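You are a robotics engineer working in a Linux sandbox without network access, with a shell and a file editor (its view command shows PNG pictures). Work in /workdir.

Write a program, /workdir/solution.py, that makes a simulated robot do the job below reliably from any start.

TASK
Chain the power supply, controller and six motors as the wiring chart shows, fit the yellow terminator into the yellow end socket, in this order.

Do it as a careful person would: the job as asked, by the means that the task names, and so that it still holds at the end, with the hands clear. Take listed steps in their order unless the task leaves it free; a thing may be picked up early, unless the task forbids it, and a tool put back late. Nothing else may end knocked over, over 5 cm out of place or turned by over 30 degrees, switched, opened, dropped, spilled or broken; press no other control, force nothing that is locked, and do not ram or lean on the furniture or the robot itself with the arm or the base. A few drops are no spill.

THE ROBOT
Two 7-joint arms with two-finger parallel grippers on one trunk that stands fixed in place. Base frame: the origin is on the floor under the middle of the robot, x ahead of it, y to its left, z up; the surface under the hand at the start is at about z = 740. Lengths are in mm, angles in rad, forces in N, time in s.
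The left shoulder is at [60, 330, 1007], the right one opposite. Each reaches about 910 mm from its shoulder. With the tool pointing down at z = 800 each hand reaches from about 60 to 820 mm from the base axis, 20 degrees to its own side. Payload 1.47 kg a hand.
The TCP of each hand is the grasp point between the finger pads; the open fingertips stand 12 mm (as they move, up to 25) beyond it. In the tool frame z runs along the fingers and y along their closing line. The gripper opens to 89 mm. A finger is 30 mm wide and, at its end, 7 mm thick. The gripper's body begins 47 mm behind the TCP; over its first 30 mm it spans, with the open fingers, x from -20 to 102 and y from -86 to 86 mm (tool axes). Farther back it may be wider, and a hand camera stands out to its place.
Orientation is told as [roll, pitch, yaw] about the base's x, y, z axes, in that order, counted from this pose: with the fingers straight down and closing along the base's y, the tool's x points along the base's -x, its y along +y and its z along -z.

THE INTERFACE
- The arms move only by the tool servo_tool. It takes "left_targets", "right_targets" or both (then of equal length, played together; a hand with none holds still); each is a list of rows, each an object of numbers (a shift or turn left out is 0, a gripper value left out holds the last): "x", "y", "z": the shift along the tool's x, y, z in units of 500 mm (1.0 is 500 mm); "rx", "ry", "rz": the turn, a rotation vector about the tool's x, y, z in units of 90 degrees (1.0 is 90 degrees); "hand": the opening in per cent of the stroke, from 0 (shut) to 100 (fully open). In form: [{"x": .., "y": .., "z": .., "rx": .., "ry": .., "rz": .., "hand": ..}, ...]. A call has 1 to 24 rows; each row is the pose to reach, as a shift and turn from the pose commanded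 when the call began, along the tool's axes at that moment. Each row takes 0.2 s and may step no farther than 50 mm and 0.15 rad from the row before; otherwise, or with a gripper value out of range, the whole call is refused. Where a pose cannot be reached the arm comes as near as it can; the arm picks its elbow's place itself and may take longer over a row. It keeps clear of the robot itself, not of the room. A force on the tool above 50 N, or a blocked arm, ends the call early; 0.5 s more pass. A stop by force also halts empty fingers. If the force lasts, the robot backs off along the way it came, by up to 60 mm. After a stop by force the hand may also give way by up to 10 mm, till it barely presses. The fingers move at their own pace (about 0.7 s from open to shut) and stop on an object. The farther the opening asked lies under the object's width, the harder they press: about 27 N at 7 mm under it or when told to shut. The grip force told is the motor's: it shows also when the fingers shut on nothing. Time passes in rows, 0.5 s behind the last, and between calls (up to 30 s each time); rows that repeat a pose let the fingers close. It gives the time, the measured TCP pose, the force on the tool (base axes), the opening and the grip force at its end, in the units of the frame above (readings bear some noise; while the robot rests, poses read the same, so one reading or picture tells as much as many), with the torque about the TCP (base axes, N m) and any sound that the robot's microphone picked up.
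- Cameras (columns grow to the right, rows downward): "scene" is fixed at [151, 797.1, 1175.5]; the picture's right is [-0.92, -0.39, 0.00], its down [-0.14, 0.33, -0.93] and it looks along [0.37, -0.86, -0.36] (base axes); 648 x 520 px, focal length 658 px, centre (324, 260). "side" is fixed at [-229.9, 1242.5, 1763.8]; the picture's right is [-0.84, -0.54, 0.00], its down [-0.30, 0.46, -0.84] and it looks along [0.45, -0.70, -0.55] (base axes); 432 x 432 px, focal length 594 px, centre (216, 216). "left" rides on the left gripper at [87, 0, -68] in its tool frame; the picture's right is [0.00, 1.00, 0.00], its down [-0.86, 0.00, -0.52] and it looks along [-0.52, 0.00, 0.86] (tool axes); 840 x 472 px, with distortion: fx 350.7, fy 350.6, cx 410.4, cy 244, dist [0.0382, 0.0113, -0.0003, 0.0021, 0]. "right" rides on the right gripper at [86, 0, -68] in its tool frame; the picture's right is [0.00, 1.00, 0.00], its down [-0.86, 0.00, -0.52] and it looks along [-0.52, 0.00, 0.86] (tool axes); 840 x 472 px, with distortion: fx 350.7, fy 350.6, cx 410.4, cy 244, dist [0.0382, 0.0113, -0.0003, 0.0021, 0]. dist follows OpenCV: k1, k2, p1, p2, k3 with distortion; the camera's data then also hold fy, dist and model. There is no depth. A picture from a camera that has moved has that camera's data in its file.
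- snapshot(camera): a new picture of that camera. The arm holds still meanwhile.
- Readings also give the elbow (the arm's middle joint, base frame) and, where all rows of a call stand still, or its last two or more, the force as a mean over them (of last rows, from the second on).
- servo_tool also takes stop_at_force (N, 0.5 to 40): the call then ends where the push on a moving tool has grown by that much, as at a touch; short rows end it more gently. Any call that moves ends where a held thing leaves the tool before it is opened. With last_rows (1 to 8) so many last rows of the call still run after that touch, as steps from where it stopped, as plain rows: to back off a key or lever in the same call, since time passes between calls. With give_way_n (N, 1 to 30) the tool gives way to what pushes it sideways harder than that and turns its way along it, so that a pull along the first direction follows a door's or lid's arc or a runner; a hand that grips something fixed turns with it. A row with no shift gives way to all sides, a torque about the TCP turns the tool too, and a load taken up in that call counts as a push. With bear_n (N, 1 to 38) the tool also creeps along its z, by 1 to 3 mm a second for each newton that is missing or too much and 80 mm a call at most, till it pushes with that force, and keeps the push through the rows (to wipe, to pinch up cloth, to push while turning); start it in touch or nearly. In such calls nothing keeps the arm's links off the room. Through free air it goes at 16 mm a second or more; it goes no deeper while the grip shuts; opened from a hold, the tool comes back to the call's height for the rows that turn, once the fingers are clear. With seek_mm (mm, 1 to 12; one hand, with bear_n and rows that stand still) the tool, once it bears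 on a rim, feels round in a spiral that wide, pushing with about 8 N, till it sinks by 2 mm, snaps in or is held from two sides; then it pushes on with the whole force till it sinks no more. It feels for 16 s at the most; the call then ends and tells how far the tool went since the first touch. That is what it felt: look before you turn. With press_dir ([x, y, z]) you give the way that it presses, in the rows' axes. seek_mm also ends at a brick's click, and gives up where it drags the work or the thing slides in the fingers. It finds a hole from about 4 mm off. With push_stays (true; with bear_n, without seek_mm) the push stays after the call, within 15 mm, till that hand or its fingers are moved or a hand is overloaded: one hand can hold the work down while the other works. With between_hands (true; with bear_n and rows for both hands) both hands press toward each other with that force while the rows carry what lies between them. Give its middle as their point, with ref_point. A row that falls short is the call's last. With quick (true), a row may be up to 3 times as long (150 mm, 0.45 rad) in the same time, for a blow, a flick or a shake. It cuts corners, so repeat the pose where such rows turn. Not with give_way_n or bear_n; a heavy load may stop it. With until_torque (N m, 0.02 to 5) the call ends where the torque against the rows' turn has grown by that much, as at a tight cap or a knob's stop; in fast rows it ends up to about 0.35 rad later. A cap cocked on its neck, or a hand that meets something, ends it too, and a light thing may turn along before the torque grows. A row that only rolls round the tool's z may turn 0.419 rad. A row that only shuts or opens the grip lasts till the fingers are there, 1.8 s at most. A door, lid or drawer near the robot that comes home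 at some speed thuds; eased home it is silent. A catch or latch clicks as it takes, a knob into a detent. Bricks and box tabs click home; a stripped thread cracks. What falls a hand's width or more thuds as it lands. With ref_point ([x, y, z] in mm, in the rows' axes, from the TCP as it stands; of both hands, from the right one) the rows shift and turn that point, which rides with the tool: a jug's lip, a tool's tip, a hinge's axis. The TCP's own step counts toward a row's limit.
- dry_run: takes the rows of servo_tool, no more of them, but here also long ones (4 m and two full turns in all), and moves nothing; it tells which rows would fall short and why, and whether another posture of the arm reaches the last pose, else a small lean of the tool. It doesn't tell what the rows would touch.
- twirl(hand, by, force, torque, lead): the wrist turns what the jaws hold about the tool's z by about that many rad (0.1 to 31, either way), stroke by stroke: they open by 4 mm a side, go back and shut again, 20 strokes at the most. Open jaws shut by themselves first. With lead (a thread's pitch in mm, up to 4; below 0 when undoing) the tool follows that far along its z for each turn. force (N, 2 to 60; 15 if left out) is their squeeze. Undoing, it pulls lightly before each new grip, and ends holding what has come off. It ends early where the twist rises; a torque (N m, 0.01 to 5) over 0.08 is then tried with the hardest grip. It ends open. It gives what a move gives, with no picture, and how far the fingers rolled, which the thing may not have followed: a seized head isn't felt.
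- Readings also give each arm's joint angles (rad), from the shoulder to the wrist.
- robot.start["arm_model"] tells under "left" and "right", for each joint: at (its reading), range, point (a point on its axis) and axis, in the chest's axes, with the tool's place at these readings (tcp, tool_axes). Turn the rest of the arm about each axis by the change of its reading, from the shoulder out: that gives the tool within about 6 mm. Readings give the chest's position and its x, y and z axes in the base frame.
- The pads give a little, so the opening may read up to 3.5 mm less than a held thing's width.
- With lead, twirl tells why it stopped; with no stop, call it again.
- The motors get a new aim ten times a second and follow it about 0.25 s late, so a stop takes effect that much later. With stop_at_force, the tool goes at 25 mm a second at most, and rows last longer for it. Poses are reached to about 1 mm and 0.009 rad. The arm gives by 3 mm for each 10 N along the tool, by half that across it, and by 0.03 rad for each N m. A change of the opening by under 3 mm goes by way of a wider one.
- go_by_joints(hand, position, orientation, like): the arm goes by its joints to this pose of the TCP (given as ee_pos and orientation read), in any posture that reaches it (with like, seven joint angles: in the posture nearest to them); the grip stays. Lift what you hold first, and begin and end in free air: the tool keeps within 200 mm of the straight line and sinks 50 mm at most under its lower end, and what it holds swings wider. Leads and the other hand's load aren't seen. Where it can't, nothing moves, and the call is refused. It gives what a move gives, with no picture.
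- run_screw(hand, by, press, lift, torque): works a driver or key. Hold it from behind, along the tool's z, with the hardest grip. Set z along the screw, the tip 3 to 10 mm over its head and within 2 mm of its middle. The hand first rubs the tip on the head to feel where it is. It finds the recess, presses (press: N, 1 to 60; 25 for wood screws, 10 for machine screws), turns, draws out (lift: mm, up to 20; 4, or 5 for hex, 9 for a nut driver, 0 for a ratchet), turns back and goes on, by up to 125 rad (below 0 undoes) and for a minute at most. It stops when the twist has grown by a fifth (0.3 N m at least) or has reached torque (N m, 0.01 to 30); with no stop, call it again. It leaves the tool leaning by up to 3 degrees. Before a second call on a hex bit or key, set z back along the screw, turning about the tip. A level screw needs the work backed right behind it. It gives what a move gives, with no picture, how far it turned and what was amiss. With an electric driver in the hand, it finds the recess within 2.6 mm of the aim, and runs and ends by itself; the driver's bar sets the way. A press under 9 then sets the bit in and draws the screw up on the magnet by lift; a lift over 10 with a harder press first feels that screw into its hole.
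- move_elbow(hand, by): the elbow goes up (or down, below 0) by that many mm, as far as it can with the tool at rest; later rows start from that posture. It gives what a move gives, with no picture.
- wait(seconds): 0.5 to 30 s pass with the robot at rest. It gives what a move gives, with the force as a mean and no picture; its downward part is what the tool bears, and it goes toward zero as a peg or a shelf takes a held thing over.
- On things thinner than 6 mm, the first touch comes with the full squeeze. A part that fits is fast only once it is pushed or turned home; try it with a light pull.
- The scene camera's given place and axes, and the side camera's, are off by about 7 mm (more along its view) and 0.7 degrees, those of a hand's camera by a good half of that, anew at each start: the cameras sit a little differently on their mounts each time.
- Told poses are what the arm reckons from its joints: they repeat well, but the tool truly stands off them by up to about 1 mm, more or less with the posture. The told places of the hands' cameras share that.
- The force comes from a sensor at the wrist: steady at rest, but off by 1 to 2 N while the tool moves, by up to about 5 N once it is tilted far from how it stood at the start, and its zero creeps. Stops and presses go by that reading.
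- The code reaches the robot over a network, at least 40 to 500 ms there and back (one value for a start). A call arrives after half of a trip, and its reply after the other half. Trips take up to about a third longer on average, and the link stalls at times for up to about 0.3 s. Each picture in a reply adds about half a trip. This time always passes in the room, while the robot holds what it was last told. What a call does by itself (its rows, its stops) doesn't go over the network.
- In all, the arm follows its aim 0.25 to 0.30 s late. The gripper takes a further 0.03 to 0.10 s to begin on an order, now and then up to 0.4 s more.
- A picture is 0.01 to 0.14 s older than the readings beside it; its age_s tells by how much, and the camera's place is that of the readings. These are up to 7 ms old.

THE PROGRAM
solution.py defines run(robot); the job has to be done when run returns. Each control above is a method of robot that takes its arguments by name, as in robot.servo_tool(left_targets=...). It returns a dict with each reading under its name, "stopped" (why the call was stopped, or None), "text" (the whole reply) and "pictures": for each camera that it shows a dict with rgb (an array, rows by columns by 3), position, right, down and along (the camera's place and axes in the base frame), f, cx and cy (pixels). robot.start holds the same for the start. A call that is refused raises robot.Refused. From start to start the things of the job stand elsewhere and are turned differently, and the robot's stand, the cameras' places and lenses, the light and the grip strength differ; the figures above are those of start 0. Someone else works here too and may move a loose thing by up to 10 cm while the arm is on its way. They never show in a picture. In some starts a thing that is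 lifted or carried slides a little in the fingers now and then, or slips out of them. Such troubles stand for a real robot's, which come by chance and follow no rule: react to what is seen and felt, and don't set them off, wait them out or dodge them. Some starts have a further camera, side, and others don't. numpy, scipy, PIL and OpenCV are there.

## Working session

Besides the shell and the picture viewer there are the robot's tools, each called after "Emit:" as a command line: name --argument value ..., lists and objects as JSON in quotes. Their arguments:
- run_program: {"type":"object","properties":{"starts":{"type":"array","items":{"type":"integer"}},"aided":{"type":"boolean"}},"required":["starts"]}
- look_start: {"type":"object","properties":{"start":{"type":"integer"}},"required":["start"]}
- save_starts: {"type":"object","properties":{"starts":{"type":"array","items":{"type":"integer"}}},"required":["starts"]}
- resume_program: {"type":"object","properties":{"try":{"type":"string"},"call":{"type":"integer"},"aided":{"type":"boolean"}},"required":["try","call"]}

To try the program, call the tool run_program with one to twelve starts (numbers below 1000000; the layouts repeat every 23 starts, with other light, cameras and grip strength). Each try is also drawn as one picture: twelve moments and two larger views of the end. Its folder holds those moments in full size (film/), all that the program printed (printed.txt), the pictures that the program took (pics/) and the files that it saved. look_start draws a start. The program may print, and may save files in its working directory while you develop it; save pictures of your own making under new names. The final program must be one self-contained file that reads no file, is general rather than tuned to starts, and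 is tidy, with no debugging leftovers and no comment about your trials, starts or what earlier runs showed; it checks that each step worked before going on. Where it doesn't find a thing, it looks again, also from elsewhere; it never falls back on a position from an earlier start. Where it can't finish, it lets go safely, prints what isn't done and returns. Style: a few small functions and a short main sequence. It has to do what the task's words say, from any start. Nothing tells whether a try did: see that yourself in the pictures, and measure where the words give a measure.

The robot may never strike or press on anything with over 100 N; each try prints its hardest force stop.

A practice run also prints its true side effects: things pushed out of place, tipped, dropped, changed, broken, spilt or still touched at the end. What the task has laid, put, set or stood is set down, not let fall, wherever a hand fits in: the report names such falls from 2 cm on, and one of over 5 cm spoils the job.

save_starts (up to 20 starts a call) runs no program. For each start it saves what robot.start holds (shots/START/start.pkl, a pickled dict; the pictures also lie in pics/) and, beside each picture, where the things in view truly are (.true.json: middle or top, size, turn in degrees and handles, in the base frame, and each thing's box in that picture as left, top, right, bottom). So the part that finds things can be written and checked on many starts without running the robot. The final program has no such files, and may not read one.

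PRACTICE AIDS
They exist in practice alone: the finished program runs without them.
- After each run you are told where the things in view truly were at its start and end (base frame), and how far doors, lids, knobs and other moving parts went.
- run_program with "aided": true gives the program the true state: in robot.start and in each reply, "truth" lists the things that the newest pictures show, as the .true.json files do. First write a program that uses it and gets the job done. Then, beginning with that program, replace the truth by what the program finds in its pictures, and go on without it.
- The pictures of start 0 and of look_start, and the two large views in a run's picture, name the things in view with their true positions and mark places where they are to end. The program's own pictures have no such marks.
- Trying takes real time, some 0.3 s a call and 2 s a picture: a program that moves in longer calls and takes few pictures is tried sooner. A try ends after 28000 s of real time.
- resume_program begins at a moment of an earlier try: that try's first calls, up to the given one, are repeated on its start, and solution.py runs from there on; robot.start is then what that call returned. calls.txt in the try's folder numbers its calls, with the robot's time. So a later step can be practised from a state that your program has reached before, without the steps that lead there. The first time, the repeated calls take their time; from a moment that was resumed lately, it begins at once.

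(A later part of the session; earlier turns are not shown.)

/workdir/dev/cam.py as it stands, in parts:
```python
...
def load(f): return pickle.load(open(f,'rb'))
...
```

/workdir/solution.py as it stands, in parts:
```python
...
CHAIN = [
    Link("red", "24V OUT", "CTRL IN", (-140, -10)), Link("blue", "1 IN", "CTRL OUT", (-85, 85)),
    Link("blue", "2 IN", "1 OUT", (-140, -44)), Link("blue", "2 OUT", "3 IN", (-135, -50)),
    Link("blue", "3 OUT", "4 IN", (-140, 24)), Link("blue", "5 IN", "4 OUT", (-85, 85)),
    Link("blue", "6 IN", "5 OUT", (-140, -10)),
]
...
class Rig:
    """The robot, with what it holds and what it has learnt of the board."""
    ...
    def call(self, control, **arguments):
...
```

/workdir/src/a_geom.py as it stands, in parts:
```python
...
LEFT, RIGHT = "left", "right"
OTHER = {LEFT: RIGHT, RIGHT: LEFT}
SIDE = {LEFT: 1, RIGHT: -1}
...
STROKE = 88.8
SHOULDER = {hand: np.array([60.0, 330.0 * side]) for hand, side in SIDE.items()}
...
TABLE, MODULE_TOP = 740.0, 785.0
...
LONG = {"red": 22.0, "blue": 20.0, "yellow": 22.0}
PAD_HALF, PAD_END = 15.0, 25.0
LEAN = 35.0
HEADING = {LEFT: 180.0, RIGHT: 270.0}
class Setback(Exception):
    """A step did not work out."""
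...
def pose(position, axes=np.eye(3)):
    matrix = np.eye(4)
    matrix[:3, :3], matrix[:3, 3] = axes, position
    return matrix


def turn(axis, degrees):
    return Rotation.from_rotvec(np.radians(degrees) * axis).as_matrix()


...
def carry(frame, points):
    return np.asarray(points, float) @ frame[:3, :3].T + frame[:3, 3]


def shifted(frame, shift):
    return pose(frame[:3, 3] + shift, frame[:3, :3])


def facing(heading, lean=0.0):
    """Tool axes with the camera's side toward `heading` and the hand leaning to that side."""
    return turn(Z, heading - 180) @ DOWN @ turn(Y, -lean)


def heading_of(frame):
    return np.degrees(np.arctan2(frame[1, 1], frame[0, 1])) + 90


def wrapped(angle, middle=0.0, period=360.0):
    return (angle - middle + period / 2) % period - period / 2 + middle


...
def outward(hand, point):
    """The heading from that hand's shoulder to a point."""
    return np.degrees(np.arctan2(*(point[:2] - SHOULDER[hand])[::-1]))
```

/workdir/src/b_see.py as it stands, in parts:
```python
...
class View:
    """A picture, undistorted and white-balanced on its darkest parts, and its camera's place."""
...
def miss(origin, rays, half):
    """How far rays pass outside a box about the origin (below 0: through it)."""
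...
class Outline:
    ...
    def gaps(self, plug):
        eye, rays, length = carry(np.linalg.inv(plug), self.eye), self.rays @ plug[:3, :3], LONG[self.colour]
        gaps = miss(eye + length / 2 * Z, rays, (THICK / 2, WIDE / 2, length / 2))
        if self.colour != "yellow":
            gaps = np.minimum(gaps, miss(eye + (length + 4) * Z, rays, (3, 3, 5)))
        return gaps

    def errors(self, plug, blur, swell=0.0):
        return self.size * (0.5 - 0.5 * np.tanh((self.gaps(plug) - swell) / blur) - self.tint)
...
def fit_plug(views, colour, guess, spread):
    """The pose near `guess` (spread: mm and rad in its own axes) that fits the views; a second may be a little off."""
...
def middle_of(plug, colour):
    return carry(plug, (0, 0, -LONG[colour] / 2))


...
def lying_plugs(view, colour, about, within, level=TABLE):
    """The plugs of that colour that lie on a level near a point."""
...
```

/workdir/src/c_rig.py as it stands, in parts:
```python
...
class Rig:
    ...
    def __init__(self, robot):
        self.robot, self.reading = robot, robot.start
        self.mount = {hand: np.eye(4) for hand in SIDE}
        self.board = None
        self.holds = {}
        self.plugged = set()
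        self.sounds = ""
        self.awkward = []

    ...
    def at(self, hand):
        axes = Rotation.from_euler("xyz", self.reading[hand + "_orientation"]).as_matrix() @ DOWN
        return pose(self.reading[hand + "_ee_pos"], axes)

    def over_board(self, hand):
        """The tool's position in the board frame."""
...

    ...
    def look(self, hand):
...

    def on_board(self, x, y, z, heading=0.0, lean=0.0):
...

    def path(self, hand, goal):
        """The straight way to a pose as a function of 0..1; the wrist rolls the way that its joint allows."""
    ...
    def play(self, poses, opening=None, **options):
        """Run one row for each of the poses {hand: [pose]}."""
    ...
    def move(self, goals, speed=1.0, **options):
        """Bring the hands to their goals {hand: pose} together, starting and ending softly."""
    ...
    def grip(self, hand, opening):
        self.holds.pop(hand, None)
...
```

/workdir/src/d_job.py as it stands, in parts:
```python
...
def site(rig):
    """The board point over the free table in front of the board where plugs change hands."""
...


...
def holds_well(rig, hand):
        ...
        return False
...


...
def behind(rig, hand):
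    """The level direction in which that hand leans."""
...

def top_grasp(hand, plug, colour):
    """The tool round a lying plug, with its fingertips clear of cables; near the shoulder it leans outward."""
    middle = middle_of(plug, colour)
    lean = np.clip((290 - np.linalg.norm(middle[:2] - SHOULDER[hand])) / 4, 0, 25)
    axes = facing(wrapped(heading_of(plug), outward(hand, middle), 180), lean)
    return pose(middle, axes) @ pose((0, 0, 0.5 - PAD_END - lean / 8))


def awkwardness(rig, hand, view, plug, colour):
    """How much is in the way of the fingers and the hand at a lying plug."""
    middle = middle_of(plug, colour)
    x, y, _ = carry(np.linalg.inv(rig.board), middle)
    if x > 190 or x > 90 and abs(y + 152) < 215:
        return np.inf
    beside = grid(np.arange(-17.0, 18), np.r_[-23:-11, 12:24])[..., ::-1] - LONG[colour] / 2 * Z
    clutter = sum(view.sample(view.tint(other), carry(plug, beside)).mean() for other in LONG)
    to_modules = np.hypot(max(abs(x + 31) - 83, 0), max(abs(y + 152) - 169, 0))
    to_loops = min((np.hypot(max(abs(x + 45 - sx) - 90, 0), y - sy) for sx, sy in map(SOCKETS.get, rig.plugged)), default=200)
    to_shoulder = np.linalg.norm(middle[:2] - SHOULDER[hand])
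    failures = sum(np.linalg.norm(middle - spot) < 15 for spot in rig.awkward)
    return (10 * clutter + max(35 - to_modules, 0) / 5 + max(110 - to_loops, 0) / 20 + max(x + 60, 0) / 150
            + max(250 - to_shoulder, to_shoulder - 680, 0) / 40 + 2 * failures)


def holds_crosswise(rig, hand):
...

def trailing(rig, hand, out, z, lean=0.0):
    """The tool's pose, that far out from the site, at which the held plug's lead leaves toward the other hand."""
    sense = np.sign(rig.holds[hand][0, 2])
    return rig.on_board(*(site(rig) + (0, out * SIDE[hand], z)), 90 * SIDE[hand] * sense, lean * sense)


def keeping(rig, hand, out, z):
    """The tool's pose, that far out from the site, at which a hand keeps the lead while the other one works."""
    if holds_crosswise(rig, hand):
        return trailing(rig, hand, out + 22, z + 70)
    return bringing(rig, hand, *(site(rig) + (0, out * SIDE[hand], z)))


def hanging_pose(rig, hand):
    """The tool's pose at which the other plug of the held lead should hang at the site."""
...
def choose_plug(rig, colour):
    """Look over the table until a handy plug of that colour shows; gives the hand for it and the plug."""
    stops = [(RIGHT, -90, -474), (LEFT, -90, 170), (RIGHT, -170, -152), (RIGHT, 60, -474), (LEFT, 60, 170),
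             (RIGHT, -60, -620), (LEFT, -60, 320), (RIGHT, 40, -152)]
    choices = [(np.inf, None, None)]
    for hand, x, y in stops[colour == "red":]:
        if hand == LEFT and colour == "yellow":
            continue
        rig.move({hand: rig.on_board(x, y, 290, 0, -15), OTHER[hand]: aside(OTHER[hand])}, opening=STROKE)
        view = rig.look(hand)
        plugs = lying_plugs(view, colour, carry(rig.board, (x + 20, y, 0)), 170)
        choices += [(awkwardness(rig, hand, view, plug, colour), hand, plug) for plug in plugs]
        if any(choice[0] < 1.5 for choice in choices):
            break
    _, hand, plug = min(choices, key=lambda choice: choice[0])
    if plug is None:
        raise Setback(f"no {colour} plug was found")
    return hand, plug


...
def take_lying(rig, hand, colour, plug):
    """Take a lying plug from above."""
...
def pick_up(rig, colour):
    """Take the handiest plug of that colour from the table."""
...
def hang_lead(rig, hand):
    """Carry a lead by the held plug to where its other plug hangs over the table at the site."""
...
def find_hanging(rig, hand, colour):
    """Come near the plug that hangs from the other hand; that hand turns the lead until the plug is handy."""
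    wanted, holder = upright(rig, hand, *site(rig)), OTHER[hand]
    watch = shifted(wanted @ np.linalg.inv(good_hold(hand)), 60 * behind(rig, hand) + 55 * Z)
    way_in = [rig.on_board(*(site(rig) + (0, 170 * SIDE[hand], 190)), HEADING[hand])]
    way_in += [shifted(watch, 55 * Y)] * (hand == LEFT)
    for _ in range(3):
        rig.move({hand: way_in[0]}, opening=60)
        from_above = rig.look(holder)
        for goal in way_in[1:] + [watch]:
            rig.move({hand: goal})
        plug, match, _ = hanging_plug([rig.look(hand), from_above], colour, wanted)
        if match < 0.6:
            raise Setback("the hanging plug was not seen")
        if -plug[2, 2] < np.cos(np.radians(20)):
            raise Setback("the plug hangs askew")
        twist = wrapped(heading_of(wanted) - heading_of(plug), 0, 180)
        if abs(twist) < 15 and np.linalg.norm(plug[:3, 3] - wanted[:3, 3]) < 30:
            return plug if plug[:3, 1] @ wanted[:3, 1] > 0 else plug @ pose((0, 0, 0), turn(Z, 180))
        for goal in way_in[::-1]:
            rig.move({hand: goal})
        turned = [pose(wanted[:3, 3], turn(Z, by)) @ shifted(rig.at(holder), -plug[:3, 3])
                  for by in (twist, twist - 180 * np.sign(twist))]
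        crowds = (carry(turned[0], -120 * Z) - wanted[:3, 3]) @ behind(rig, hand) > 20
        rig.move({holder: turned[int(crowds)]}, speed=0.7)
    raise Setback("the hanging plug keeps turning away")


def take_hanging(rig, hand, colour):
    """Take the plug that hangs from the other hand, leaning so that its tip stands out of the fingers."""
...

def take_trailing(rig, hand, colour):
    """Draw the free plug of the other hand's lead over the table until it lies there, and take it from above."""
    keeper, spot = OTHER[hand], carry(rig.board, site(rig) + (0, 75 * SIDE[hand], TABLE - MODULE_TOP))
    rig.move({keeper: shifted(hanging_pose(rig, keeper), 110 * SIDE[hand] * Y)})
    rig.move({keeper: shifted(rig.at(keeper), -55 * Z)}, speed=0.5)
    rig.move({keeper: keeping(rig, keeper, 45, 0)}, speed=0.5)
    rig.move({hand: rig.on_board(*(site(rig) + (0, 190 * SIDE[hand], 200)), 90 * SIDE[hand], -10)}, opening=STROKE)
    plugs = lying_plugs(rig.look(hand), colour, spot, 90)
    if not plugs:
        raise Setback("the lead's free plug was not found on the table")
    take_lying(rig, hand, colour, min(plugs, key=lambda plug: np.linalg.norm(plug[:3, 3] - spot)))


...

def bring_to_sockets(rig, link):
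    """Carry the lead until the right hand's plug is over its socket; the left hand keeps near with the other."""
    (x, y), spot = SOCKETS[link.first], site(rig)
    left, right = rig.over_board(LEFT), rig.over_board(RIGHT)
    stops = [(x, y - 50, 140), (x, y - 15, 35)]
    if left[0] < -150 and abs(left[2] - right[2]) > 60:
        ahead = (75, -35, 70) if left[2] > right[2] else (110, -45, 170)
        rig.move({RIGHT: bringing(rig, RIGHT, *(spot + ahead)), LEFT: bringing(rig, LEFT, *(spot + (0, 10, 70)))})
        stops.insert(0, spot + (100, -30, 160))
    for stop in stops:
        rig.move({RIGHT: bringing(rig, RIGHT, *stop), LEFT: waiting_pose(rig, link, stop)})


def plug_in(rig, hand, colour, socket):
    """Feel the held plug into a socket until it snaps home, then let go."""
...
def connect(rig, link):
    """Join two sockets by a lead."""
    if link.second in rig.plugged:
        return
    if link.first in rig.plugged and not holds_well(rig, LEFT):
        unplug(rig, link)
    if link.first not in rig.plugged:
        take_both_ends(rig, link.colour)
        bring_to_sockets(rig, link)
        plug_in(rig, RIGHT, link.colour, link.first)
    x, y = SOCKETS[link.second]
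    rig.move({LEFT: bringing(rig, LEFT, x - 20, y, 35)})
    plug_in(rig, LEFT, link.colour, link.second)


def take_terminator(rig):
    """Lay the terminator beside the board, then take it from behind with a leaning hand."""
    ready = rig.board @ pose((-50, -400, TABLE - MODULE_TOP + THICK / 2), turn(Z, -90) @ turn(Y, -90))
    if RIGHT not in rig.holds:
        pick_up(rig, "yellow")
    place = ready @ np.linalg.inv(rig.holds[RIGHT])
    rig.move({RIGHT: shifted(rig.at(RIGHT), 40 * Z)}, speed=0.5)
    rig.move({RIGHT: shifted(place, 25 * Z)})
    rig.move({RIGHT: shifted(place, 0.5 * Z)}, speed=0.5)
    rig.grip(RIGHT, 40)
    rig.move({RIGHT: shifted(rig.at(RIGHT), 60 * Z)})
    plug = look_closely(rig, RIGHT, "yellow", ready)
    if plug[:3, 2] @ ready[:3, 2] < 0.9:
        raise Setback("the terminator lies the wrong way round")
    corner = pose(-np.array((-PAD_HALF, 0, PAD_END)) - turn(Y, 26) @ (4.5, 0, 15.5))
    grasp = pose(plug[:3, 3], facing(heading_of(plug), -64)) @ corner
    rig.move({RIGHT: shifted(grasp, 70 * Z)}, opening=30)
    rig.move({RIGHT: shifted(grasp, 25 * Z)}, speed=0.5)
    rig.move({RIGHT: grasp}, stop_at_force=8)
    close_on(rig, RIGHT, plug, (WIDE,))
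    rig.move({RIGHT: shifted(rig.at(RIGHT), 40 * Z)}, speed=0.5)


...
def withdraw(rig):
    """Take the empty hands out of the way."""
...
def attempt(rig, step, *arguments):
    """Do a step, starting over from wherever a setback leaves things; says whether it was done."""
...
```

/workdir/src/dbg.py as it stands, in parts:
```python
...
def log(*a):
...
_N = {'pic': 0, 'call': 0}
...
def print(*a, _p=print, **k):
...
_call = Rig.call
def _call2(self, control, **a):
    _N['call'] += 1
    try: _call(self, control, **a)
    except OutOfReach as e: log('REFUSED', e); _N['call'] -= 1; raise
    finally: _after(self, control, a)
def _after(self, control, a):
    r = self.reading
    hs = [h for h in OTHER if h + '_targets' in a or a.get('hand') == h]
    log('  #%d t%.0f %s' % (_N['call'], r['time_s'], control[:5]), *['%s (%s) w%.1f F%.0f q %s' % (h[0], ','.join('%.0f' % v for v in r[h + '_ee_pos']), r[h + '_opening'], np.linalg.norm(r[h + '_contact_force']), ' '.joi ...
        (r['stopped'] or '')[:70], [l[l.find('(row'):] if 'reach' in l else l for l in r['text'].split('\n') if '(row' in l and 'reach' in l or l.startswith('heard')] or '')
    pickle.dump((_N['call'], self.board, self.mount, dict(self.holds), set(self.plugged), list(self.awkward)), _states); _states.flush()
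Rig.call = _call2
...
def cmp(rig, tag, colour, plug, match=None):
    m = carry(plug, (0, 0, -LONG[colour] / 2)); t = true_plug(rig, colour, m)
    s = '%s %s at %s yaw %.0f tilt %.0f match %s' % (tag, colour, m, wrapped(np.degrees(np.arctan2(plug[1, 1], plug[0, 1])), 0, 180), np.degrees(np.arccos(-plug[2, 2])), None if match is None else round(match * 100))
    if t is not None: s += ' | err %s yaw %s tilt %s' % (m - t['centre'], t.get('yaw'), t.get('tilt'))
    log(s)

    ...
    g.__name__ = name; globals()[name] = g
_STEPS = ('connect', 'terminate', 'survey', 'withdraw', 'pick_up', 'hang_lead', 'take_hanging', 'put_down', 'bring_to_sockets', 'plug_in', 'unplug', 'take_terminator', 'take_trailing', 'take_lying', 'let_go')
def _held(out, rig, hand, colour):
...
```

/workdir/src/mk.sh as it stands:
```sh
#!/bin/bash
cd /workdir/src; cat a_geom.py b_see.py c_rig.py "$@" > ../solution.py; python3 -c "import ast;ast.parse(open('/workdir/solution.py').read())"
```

View /workdir/v/t.png

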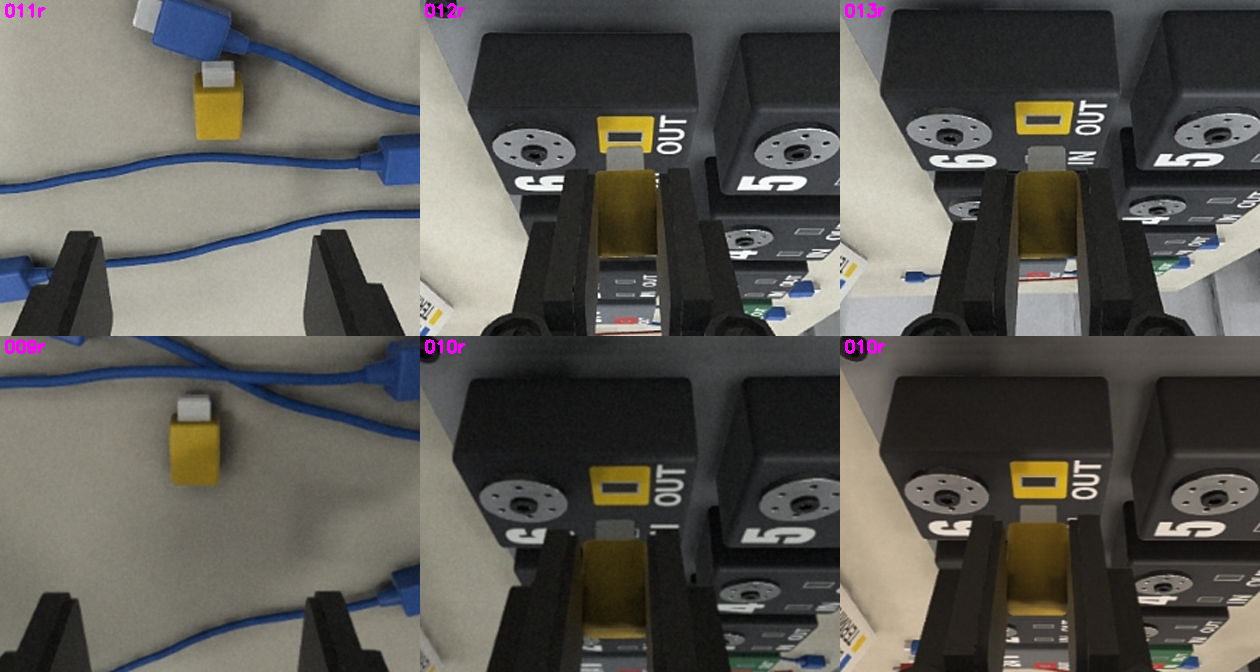

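```bash
cd /workdir/src; python3 - <<'E'
s=open('d_job.py').read()
def rep(a,b,n=1):
    global s
    assert s.count(a)==n,(s.count(a),a)
    s=s.replace(a,b)
def between(a,b,new):
    global s
    i=s.index(a); j=s.index(b,i)
    s=s[:i]+new+s[j:]

between('def top_grasp(','def awkwardness(','''def top_grasp(rig, hand, plug, colour):
    """The tool round a lying plug, with its fingertips clear of cables; near the shoulder it leans outward."""
    middle, heading = middle_of(plug, colour), wrapped(heading_of(plug), heading_of(rig.at(hand)), 180)
    lean = np.clip((290 - np.linalg.norm(middle[:2] - SHOULDER[hand])) / 4, 0, 25)
    sense = 1 if abs(wrapped(heading - outward(hand, middle))) < 90 else -1
    return pose(middle, facing(heading, sense * lean)) @ pose((0, 0, 0.5 - PAD_END - lean / 8))


''')
s=s.replace('top_grasp(hand, plug, colour)','top_grasp(rig, hand, plug, colour)').replace('rig.awkward','rig.picks')
between('def trailing(','def keeping(','''def trailing(rig, hand, out, z, lean=0.0):
    """The tool's pose, that far out from the site, at which the held plug's lead leaves toward the other hand."""
    sense = np.sign(rig.holds[hand][0, 2]) * holds_crosswise(rig, hand)
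    heading = 90 * SIDE[hand] * sense if sense else HEADING[hand]
    return rig.on_board(*(site(rig) + (0, out * SIDE[hand], z)), heading, lean * sense)


''')
rep('''    choices = [(np.inf, None, None)]
    for hand, x, y in stops[colour == "red":]:
''','''    choices = [(np.inf, None, None)]
    for hand, x, y in [(LEFT, *site(rig)[:2])] * bool(rig.picks) + stops[colour == "red":]:
''')
between('''        for goal in way_in[::-1]:''','''    raise Setback("the hanging plug keeps''','''        if abs(twist) > 35 and holds_crosswise(rig, holder) != (holder == LEFT):
            raise Setback("the lead is twisted")
        for goal in way_in[::-1]:
            rig.move({hand: goal})
        turned = [pose(wanted[:3, 3], turn(Z, by)) @ shifted(rig.at(holder), -plug[:3, 3])
                  for by in (twist, twist - 180 * np.sign(twist))]
        crowds = abs(twist) > 35 and (turned[0][:3, 3] - wanted[:3, 3]) @ behind(rig, hand) > 30
        rig.move({holder: turned[int(crowds)]}, speed=0.7)
''')
between('def take_trailing(','def bring_to_sockets(','''def set_down(rig, hand):
    """Lay this hand's plug on the table beside the site; the other hand comes down too if it has the lead."""
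    low, clear = trailing(rig, hand, 108 - 18 * SIDE[hand], TABLE - MODULE_TOP + 37, 22), trailing(rig, hand, 170, 200)
    kept = {keeper: keeping(rig, keeper, 27 - 18 * SIDE[keeper] * -1, 0) for keeper in rig.holds if keeper != hand}
    rig.move({hand: shifted(low, 14 * Z), **kept}, speed=0.7)
    rig.play({hand: [low]}, stop_at_force=5)
    rig.grip(hand, 36)
    rig.move({hand: shifted(low, 40 * Z)})
    rig.move({hand: clear})


def lay_out(rig, holder, colour):
    """Lay the held lead along the site and take both its plugs from above."""
    withdraw(rig)
    rig.move({holder: shifted(hanging_pose(rig, holder), -110 * SIDE[holder] * Y)})
    rig.move({holder: shifted(rig.at(holder), -55 * Z)}, speed=0.5)
    set_down(rig, holder)
    withdraw(rig)
    for hand, side in SIDE.items():
        spot = carry(rig.board, site(rig) + (0, 90 * side, TABLE - MODULE_TOP))
        rig.move({hand: rig.on_board(*(site(rig) + (0, 190 * side, 200)), 90 * side, -10)}, opening=STROKE)
        plugs = lying_plugs(rig.look(hand), colour, spot, 90)
        if not plugs:
            raise Setback("the plug was not found where it was laid")
        take_lying(rig, hand, colour, min(plugs, key=lambda plug: np.linalg.norm(plug[:3, 3] - spot)))
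        rig.move({hand: shifted(rig.at(hand), 30 * Z)}, speed=0.5)
        rig.move({hand: trailing(rig, hand, 90, 15)}, speed=0.7)


def take_free_end(rig, holder, colour):
    """Take the free plug of the held lead with the other hand: in the air if it hangs well, else from the table."""
    hang_lead(rig, holder)
    try:
        take_hanging(rig, OTHER[holder], colour)
    except Setback as setback:
        if list(rig.holds) != [holder]:
            raise
        print(f"Laying the lead out anew: {setback}")
        lay_out(rig, holder, colour)


def straighten(rig, hand):
    """Draw the lead between the hands straight out of this hand's plug."""
    highest = max(rig.over_board(each)[2] for each in SIDE)
    if highest < 130:
        rig.move({each: shifted(rig.at(each), (150 - highest) * Z) for each in SIDE}, speed=0.7)
    rig.move({hand: trailing(rig, hand, 130, 180), OTHER[hand]: keeping(rig, OTHER[hand], 45, 100)})
    rig.move({hand: trailing(rig, hand, 150, 180)}, speed=0.3)


def take_both_ends(rig, colour):
    """Pass a lead from hand to hand until each holds one of its plugs ready for a socket."""
    for _ in range(12):
        awry = [hand for hand in (RIGHT, LEFT) if not holds_well(rig, hand)]
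        if not rig.holds:
            pick_up(rig, colour)
        elif len(rig.holds) == 1:
            take_free_end(rig, *rig.holds, colour)
        elif awry:
            straighten(rig, awry[0])
            set_down(rig, awry[0])
        else:
            return
    raise Setback("the plugs do not sit well in the fingers")


''')
rep('27 - 18 * SIDE[keeper] * -1','27 - 18 * SIDE[keeper]')
rep('''    plug_in(rig, LEFT, link.colour, link.second)
''','''    plug_in(rig, LEFT, link.colour, link.second)
    rig.picks.clear()
''')
rep('''    rig.move({RIGHT: shifted(grasp, 70 * Z)}, opening=30)
''','''    rig.move({RIGHT: pose(grasp[:3, 3] + 70 * Z, facing(heading_of(plug)))}, opening=30)
    rig.move({RIGHT: shifted(grasp, 70 * Z)})
''')
open('d_job.py','w').write(s)

s=open('c_rig.py').read(); rep('self.awkward = []','self.picks = []'); open('c_rig.py','w').write(s)
s=open('b_see.py').read()
rep('''        return gaps

    def errors''','''        if eye[2] > 0:
            gaps = np.maximum(gaps, -miss(eye - TONGUE[2] * Z, rays, TONGUE))
        return gaps

    def errors''')
open('b_see.py','w').write(s)
s=open('a_geom.py').read()
rep('''PAD_HALF, PAD_END''','''TONGUE = (2.5, 5.0, 4.0)  # half sizes
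PAD_HALF, PAD_END''')
open('a_geom.py','w').write(s)

s=open('dbg.py').read()
s=s.replace('self.awkward','self.picks').replace("'put_down', ","'set_down', 'straighten', ").replace("'take_trailing'","'lay_out'")
rep("""def _call2(self, control, **a):
""","""class Abort(Exception): pass
def _call2(self, control, **a):
    if self.reading['time_s'] > _N.get('limit', 2000): raise Abort('dev time limit')
""")
rep("    if t is not None: s +=","    if t is not None and np.linalg.norm(m - t['centre']) < 25: s +=")
open('dbg.py','w').write(s)
E
grep -n "18 \* SIDE" d_job.py d_job_v2.py
cd /workdir; cat src/a_geom.py src/b_see.py > /tmp/see.py; python3 - <<'E'
import sys,pickle; sys.path.insert(0,'/tmp')
from see import *
np.set_printoptions(precision=1,suppress=True)
import see
for s,f,col in ((19,'009r','yellow'),(12,'009r','yellow'),(12,'008r','yellow'),(5,'011r','yellow'),(15,'009r','yellow'),(17,'017r','blue'),(17,'016r','blue')):
    d=pickle.load(open(f'runs/016_start{s}/{f}.pkl','rb')); v=View(d['pic'],d['mount'])
    about=carry(d['board'],(-50,-411,0)) if col=='yellow' else np.array([527,-83,0])
    if f=='008r': about=np.array([442,-223,0])
    for T in ((0.01,0.01,0.01),(2.5,5,4),(2,5,4),(3,5.5,4)):
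        see.TONGUE=T
        out=[]
        for p in lying_plugs(v,col,about,25):
            out.append((carry(np.linalg.inv(d['board']),middle_of(p,col)),round(heading_of(p)),round(fit_plug([v],col,p,(0.5,5,5,.3,.03,.03)).match,2)))
        print(s,f,T,out)
E
```

```text
d_job.py:258:    low, clear = trailing(rig, hand, 108 - 18 * SIDE[hand], TABLE - MODULE_TOP + 37, 22), trailing(rig, hand, 170, 200)
d_job.py:259:    kept = {keeper: keeping(rig, keeper, 27 - 18 * SIDE[keeper], 0) for keeper in rig.holds if keeper != hand}
19 009r (0.01, 0.01, 0.01) [(array([ -50.3, -413.1,  -39.2]), 90, np.float64(0.91))]
19 009r (2.5, 5, 4) [(array([ -50.3, -411.9,  -39.1]), 90, np.float64(0.98))]
19 009r (2, 5, 4) [(array([ -50.3, -412. ,  -39.1]), 90, np.float64(0.98))]
19 009r (3, 5.5, 4) [(array([ -50.3, -411.8,  -39.1]), 90, np.float64(0.98))]
12 009r (0.01, 0.01, 0.01) [(array([ -50.3, -416.5,  -39.2]), 90, np.float64(0.92))]
12 009r (2.5, 5, 4) [(array([ -50.3, -416.5,  -39.2]), 90, np.float64(0.98))]
12 009r (2, 5, 4) [(array([ -50.3, -416.5,  -39.2]), 90, np.float64(0.98))]
12 009r (3, 5.5, 4) [(array([ -50.3, -416.5,  -39.2]), 90, np.float64(0.98))]
12 008r (0.01, 0.01, 0.01) [(array([   5.5, -404.7,  -39.1]), 182, np.float64(0.97))]
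12 008r (2.5, 5, 4) [(array([   5.5, -404.7,  -39.1]), 182, np.float64(0.97))]
12 008r (2, 5, 4) [(array([   5.5, -404.7,  -39.1]), 182, np.float64(0.97))]
12 008r (3, 5.5, 4) [(array([   5.5, -404.7,  -39.1]), 182, np.float64(0.97))]
5 011r (0.01, 0.01, 0.01) [(array([ -46.6, -416.5,  -39.1]), 91, np.float64(0.82))]
5 011r (2.5, 5, 4) [(array([ -46.6, -416.6,  -39.1]), 91, np.float64(0.92))]
5 011r (2, 5, 4) [(array([ -46.6, -416.6,  -39.1]), 91, np.float64(0.91))]
5 011r (3, 5.5, 4) [(array([ -46.6, -416.5,  -39.1]), 91, np.float64(0.94))]
15 009r (0.01, 0.01, 0.01) [(array([ -50. , -410.4,  -39.1]), 90, np.float64(0.97))]
15 009r (2.5, 5, 4) [(array([ -50. , -410.4,  -39.1]), 90, np.float64(0.97))]
15 009r (2, 5, 4) [(array([ -50. , -410.4,  -39.1]), 90, np.float64(0.97))]
15 009r (3, 5.5, 4) [(array([ -50. , -410.4,  -39.1]), 90, np.float64(0.97))]
17 017r (0.01, 0.01, 0.01) [(array([-159. , -166.1,  -38.9]), -62, np.float64(0.96))]
17 017r (2.5, 5, 4) [(array([-159. , -166.1,  -38.9]), -62, np.float64(0.96))]
17 017r (2, 5, 4) [(array([-159. , -166.1,  -38.9]), -62, np.float64(0.96))]
17 017r (3, 5.5, 4) [(array([-159. , -166.1,  -38.9]), -62, np.float64(0.96))]
17 016r (0.01, 0.01, 0.01) [(array([-158.9, -161.1,  -39. ]), -62, np.float64(0.97))]
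17 016r (2.5, 5, 4) [(array([-158.4, -162.3,  -39. ]), -62, np.float64(0.96))]
17 016r (2, 5, 4) [(array([-158.5, -162.3,  -39. ]), -62, np.float64(0.96))]
17 016r (3, 5.5, 4) [(array([-158.4, -162.4,  -39. ]), -62, np.float64(0.96))]
```

```bash
cd /workdir/src; cat > x_fault.py <<'E'

FAULTS = []   # [step, occurrence, move index, hand]
_cur = {}
def _count(name):
    f = globals()[name]
    def g(*a, **k):
        _cur[name] = _cur.get(name, 0) + 1; _cur['now'] = (name, _cur[name]); _cur['moves'] = 0
        return f(*a, **k)
    g.__name__ = name; globals()[name] = g
for _n in ('hang_lead', 'bring_to_sockets', 'plug_in', 'straighten', 'set_down', 'take_hanging', 'take_terminator', 'park'): _count(_n)
_move = Rig.move
def _move2(self, *a, **k):
    now = _cur.get('now'); _move(self, *a, **k); _cur['moves'] = _cur.get('moves', 0) + 1
    for f in list(FAULTS):
        if tuple(f[:2]) == now and f[2] == _cur['moves']:
            FAULTS.remove(f); hand = f[3] if f[3] in self.holds else list(self.holds)[0]
            log('FAULT', f, hand)
            self.robot.servo_tool(**{hand + '_targets': [{'hand': 34}] * 4}); _N['call'] += 1
            self.call('servo_tool', **{hand + '_targets': [{'hand': 5}] * 3})
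Rig.move = _move2
E
cat > x_test.py <<'E'

def run(robot):
    rig = Rig(robot); _N['limit'] = 520
    attempt(rig, survey)
    key = round((rig.board[0, 3] - 437) / 50), round((rig.board[1, 3] - 32) / 50)
    links = [0]
    if key == (5, 1): links = [1]
    elif key == (0, 0): FAULTS.append(['bring_to_sockets', 1, 3, RIGHT])
    elif key == (0, 3): FAULTS.append(['plug_in', 2, 1, LEFT])
    elif key == (1, 4): FAULTS.append(['hang_lead', 1, 3, LEFT]); links = [0, 1]
    elif key == (4, 2): FAULTS.append(['bring_to_sockets', 1, 3, LEFT]); FAULTS.append(['plug_in', 1, 1, RIGHT]); links = [1]
    else: links = [1, 2, 3]
    if all(attempt(rig, connect, CHAIN[i]) for i in links) and key == (0, 0):
        attempt(rig, terminate, "6 OUT")
    attempt(rig, let_go)
E
./mk.sh d_job.py dbg.py x_fault.py x_test.py; python3 -m pyflakes ../solution.py 2>/dev/null | head; cd ..; python3 -c "
import solution" ; rm -f log.txt states.bin; grep -h board runs/008_start4/*.txt | head -2
```

```text
(no output)
```

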